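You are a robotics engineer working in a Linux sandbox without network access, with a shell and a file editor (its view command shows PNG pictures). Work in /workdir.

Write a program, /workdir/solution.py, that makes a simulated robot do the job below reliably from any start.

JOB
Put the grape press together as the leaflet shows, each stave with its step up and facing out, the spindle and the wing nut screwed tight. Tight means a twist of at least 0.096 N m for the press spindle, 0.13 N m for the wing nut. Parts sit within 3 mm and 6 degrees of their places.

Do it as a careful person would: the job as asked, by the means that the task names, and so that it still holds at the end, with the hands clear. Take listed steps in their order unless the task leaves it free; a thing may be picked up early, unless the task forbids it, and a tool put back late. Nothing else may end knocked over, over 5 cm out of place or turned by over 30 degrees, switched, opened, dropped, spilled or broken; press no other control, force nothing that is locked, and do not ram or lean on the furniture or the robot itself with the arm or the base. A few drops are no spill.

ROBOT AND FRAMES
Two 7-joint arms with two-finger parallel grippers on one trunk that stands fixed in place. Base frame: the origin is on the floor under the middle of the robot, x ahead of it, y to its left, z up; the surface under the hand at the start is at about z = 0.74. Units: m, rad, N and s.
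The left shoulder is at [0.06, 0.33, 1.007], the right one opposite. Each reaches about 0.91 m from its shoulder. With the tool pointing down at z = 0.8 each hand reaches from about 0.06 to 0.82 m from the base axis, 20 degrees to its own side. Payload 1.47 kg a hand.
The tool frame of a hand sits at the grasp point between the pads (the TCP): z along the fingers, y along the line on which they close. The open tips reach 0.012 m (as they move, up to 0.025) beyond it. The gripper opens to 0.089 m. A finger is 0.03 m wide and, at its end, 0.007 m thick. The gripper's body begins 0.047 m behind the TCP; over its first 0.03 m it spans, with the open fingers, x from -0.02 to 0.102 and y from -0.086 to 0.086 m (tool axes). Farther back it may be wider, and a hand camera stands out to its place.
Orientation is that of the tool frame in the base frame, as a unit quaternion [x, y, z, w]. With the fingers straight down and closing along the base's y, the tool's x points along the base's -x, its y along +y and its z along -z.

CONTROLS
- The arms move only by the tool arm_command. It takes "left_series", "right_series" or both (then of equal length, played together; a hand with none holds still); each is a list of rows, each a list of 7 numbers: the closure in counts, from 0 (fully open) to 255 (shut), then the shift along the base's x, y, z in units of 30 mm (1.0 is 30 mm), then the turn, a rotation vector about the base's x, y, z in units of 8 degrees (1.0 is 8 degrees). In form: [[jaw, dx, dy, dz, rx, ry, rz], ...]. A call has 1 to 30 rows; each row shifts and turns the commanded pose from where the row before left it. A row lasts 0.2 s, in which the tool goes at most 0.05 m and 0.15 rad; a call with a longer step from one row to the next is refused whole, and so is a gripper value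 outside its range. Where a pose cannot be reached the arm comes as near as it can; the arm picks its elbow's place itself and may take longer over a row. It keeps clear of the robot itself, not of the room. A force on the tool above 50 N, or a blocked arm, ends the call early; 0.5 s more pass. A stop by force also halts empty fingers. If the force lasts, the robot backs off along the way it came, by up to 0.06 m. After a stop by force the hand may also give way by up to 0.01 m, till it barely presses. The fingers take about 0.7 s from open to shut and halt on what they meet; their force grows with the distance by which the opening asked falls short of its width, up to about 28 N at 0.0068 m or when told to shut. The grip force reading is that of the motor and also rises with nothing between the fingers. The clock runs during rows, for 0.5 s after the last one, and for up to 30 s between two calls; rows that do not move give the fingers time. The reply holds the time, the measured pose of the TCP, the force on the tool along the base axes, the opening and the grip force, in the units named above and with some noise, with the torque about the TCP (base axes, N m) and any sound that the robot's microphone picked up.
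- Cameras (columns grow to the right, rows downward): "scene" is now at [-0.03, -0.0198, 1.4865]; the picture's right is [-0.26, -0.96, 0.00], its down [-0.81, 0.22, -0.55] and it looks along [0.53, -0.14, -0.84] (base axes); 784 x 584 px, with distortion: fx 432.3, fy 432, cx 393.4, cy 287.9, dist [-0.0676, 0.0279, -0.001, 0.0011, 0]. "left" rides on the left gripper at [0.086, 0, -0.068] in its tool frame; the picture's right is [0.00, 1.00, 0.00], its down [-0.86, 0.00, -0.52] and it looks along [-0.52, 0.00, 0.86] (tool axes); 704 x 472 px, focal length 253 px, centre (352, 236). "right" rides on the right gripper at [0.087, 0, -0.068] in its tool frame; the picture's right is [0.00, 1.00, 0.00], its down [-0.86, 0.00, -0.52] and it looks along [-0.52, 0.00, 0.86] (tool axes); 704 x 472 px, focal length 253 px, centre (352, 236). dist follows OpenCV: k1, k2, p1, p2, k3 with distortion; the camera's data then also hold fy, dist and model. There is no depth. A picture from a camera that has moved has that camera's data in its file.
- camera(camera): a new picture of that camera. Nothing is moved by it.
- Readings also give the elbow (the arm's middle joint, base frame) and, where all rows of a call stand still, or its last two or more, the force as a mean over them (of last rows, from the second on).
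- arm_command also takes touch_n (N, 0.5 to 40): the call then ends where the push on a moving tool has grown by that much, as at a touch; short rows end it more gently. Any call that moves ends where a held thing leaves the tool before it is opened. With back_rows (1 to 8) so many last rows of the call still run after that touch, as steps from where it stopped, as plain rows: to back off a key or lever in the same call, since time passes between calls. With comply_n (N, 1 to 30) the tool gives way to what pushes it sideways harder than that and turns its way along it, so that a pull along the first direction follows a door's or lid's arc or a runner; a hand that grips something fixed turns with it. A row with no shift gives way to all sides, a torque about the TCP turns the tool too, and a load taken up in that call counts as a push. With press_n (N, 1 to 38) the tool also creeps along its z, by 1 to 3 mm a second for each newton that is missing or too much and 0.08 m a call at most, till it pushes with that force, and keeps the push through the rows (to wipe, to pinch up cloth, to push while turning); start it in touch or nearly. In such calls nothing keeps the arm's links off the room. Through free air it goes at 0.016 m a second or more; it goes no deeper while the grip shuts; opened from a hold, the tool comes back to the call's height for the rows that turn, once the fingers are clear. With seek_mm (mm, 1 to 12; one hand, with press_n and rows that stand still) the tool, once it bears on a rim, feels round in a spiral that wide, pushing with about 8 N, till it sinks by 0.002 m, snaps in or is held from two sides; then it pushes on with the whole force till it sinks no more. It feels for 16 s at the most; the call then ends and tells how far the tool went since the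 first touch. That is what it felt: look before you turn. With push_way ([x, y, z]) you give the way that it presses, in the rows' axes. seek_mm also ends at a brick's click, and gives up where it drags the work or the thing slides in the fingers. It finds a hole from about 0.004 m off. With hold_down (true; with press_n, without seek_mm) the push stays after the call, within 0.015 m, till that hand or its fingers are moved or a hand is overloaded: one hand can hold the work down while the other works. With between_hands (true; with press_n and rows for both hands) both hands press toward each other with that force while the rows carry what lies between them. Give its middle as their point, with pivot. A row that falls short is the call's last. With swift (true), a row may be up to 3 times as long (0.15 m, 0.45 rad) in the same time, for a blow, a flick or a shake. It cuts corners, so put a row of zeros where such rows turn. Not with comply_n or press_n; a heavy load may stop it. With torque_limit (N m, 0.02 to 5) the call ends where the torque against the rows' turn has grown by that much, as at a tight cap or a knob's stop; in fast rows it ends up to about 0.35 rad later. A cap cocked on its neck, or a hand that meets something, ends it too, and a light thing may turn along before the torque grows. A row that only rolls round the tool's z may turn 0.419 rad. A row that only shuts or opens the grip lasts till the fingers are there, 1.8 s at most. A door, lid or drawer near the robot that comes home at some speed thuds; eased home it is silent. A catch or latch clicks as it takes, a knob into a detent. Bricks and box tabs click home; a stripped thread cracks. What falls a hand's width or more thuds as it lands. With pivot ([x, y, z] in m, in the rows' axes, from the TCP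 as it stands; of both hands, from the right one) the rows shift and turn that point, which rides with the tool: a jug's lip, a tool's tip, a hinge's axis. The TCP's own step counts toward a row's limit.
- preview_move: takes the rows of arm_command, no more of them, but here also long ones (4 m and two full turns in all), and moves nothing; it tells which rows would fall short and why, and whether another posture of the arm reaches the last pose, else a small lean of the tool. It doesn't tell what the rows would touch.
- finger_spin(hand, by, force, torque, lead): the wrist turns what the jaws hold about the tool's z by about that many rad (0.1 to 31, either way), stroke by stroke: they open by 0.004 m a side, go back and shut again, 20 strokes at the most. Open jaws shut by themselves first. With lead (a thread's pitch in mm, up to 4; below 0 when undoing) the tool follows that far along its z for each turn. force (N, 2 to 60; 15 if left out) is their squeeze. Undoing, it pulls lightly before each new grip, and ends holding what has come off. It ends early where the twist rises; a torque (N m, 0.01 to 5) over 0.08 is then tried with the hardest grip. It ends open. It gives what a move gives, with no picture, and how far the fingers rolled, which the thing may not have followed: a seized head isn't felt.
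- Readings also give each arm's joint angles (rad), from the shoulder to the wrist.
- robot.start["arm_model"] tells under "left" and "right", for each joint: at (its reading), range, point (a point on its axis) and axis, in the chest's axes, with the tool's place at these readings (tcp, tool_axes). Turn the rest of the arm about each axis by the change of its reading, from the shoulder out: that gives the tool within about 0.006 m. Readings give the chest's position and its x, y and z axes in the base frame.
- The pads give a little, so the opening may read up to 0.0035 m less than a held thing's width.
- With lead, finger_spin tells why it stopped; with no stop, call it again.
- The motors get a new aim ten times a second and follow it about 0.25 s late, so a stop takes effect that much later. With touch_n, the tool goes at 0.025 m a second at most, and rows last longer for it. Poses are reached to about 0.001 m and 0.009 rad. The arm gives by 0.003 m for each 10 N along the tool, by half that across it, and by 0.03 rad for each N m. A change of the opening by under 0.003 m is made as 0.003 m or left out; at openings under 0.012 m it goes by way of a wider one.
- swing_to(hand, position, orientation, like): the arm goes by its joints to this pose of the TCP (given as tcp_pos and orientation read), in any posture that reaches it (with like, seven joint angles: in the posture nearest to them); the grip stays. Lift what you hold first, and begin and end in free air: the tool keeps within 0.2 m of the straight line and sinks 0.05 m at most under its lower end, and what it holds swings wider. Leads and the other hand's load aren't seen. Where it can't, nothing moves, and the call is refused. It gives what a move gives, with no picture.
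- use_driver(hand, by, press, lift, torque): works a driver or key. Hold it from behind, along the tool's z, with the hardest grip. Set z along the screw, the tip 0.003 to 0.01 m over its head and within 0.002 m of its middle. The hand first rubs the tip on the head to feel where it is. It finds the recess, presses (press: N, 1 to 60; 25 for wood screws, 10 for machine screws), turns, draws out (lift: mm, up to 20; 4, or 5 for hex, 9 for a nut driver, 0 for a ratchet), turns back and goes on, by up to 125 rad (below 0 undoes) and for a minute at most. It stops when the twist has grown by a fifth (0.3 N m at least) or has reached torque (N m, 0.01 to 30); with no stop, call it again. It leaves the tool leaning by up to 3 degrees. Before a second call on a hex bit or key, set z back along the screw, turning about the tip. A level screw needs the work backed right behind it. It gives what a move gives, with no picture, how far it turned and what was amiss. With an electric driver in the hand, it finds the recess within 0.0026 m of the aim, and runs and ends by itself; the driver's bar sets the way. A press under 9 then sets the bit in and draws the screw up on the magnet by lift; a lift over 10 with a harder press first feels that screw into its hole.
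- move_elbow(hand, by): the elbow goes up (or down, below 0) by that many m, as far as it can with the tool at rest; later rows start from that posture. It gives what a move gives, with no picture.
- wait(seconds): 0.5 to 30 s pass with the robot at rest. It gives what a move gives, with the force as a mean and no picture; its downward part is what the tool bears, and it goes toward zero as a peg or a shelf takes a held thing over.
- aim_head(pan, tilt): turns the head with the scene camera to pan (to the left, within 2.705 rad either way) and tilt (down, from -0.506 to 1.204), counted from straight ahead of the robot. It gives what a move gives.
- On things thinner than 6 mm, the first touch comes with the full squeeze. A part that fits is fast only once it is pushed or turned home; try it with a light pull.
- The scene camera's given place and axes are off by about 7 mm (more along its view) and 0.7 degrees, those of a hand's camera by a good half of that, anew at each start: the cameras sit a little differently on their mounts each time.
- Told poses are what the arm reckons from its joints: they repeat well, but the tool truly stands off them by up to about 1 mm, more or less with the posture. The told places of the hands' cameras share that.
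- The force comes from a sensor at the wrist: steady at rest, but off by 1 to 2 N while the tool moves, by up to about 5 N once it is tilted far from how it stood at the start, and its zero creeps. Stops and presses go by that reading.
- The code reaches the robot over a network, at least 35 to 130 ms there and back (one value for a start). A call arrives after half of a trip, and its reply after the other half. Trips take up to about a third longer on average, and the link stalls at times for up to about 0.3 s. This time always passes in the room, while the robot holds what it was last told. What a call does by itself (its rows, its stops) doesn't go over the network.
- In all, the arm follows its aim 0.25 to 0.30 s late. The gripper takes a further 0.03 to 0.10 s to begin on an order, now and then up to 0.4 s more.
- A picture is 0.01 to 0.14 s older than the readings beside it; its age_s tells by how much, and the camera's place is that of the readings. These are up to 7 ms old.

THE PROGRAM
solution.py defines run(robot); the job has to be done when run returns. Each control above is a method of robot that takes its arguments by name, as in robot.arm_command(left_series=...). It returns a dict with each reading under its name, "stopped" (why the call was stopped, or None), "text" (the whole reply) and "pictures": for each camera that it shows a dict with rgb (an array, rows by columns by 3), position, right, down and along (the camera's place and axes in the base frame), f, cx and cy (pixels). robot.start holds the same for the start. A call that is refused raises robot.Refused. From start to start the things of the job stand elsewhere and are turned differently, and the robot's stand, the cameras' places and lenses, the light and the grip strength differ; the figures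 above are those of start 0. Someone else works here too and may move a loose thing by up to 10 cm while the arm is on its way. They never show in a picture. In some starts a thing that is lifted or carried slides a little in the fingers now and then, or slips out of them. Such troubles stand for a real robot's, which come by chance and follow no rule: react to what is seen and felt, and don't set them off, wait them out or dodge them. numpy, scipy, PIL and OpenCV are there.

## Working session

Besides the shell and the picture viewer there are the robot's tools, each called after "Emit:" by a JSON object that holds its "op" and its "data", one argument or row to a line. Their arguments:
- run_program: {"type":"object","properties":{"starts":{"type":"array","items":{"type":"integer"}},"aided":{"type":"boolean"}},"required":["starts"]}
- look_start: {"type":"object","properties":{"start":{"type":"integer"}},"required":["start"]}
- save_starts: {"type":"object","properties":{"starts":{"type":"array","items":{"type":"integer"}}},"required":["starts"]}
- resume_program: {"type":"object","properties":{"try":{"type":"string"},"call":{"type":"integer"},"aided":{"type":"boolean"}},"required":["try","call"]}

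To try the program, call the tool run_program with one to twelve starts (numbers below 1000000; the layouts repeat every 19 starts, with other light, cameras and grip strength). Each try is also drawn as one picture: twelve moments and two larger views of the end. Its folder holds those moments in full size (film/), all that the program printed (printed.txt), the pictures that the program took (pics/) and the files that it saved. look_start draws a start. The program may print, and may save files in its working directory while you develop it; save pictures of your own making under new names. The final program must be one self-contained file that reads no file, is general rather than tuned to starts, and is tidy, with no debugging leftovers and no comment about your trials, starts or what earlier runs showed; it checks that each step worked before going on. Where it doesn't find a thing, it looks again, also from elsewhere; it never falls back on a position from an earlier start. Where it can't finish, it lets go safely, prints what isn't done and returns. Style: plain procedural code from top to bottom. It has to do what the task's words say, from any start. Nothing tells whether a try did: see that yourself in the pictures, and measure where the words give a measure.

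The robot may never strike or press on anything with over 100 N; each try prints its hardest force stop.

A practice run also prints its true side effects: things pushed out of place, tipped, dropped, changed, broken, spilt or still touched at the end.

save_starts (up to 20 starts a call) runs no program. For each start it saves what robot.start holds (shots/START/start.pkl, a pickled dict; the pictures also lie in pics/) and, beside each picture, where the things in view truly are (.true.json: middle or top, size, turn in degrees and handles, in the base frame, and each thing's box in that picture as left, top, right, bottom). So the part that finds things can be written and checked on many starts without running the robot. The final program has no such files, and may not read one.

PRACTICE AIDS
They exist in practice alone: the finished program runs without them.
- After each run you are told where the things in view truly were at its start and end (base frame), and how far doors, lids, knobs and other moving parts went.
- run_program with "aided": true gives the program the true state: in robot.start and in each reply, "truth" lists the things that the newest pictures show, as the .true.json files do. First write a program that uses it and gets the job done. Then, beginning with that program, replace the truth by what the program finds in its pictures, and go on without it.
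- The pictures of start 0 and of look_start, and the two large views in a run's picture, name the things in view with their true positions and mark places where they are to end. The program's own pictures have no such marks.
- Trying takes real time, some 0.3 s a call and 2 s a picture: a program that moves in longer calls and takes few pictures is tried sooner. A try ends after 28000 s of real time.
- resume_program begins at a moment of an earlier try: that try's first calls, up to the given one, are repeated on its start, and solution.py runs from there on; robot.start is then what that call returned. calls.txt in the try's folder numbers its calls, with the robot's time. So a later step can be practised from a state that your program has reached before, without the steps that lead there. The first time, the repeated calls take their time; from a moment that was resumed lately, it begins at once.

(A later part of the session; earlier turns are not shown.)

View /workdir/pics/m.png

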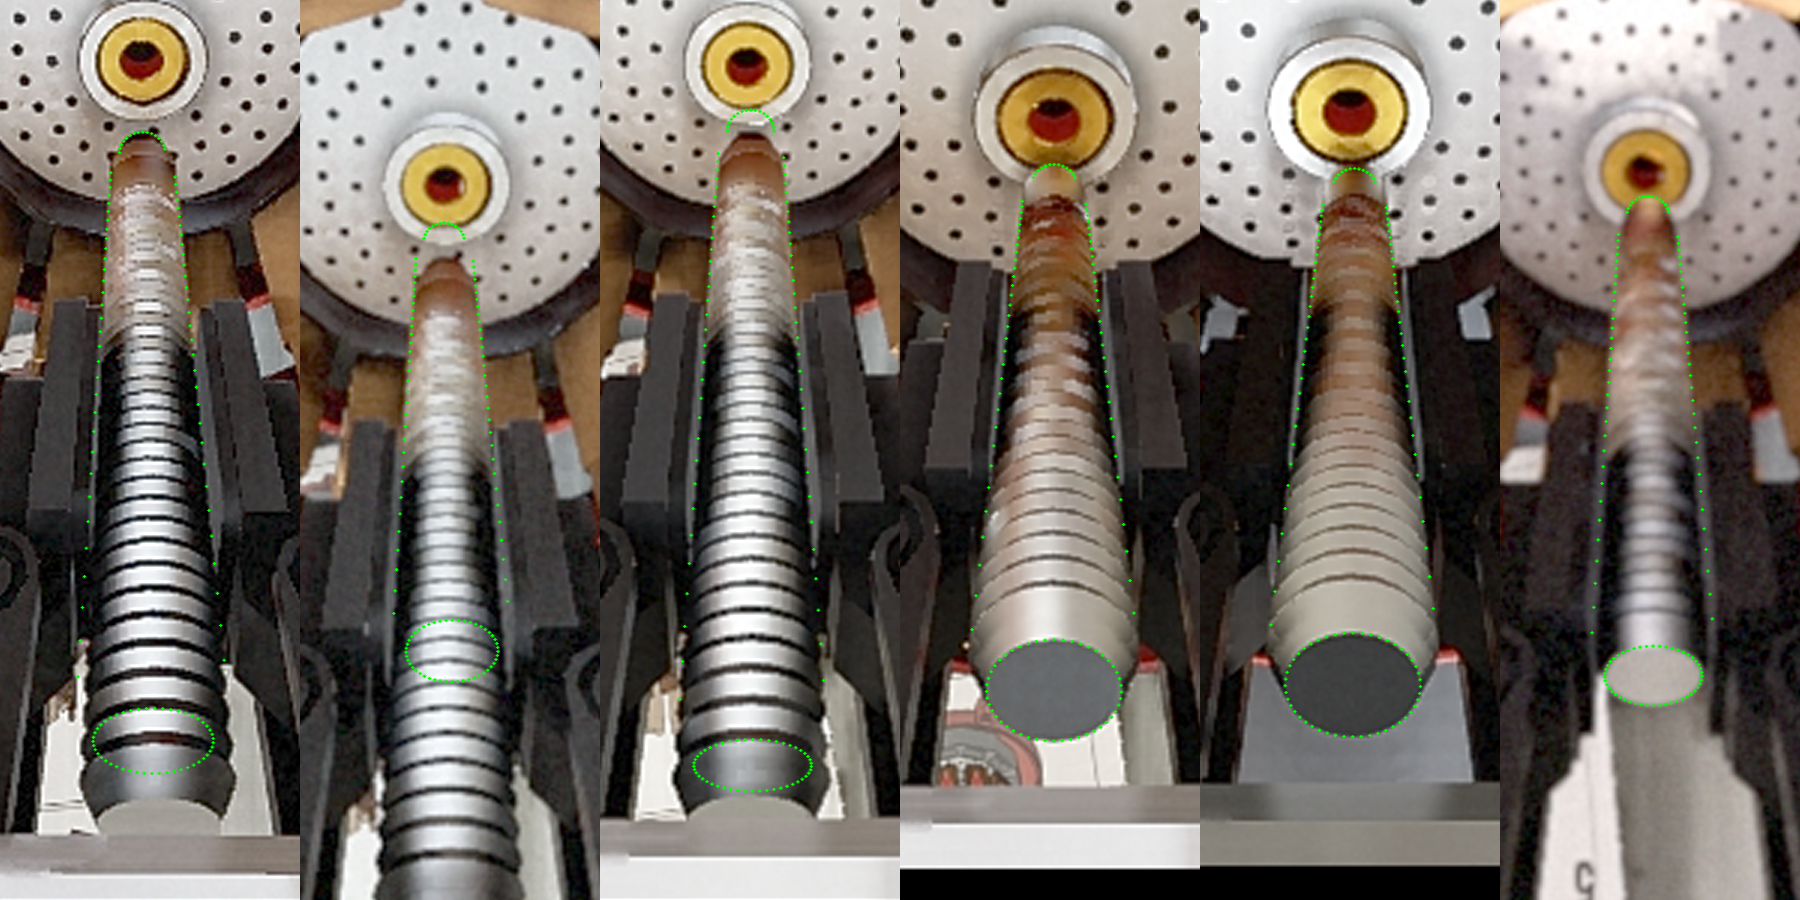

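```bash
cd /workdir && cmp solution.py old/final_055.py && cmp solution.py runs/055_start215/solution.py && echo "solution.py is the tested file" && grep -c "Not done" runs/055_*/printed.txt | tr '\n' ' ' && python3 - <<'E'
import cv2,numpy as np,glob
ims=[]
for r in sorted(glob.glob('runs/055_start*')):
    fs=sorted(glob.glob(r+'/pics/*_*.png'),key=lambda f:int(f.split('/')[-1].split('_')[0]))
    im=cv2.imread(fs[-2])[40:300,222:482]
    im=np.uint8(255*(im/255)**0.7)
    ims.append(cv2.putText(cv2.resize(im,(360,360),interpolation=cv2.INTER_CUBIC),r[-3:],(5,22),0,0.8,(0,255,0),2))
cv2.imwrite('pics/m.png',np.vstack([np.hstack(ims[i:i+5]) for i in (0,5)]))
E
```

```text
solution.py is the tested file
runs/055_start206/printed.txt:0 runs/055_start207/printed.txt:0 runs/055_start208/printed.txt:0 runs/055_start209/printed.txt:0 runs/055_start210/printed.txt:0 runs/055_start211/printed.txt:0 runs/055_start212/printed.txt:0 runs/055_start213/printed.txt:0 runs/055_start214/printed.txt:0 runs/055_start215/printed.txt:0 
```

View /workdir/pics/m.png

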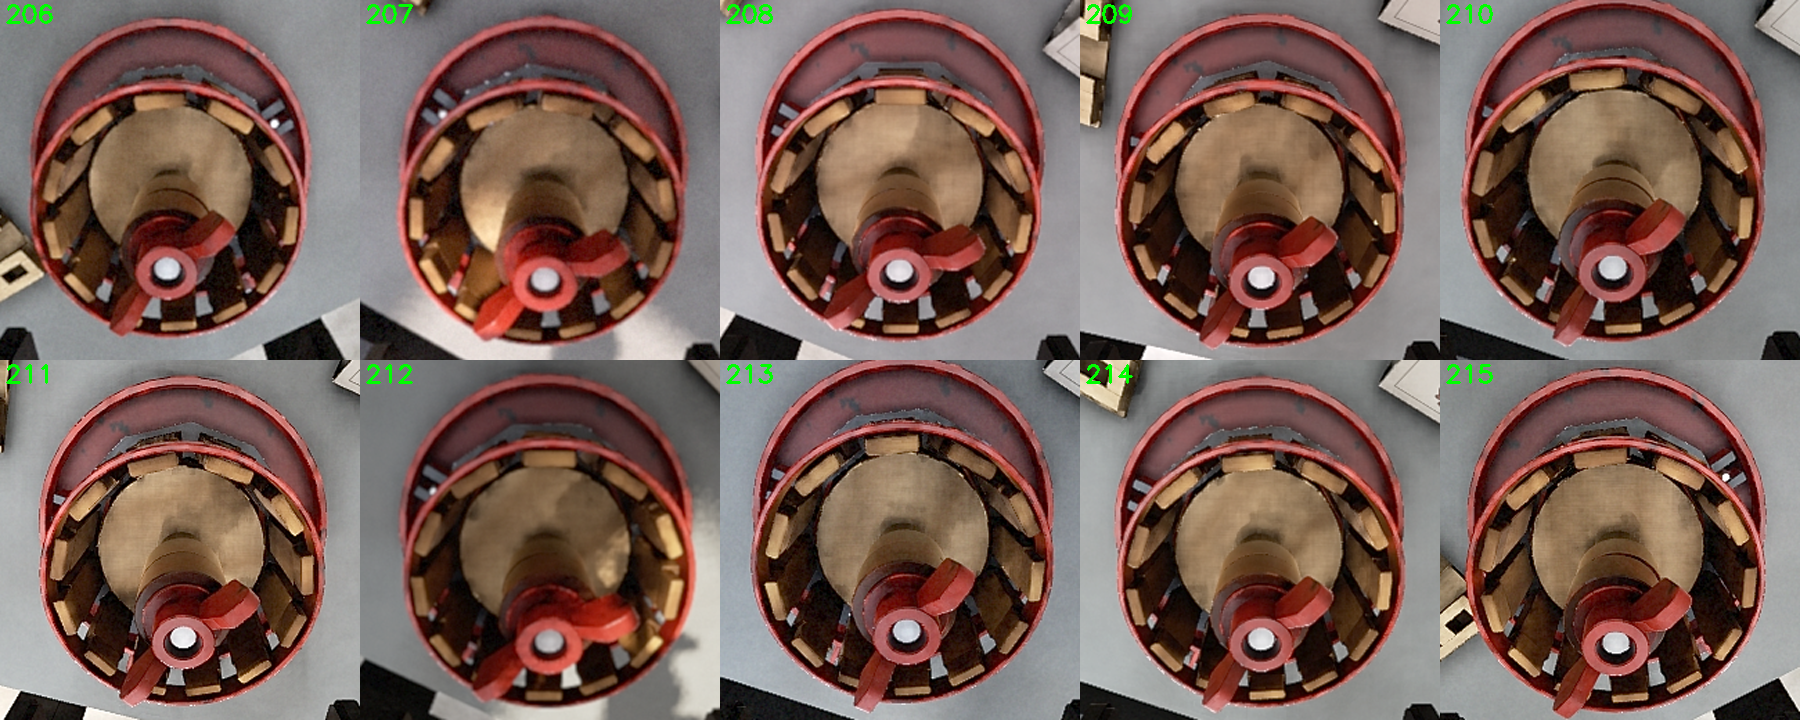

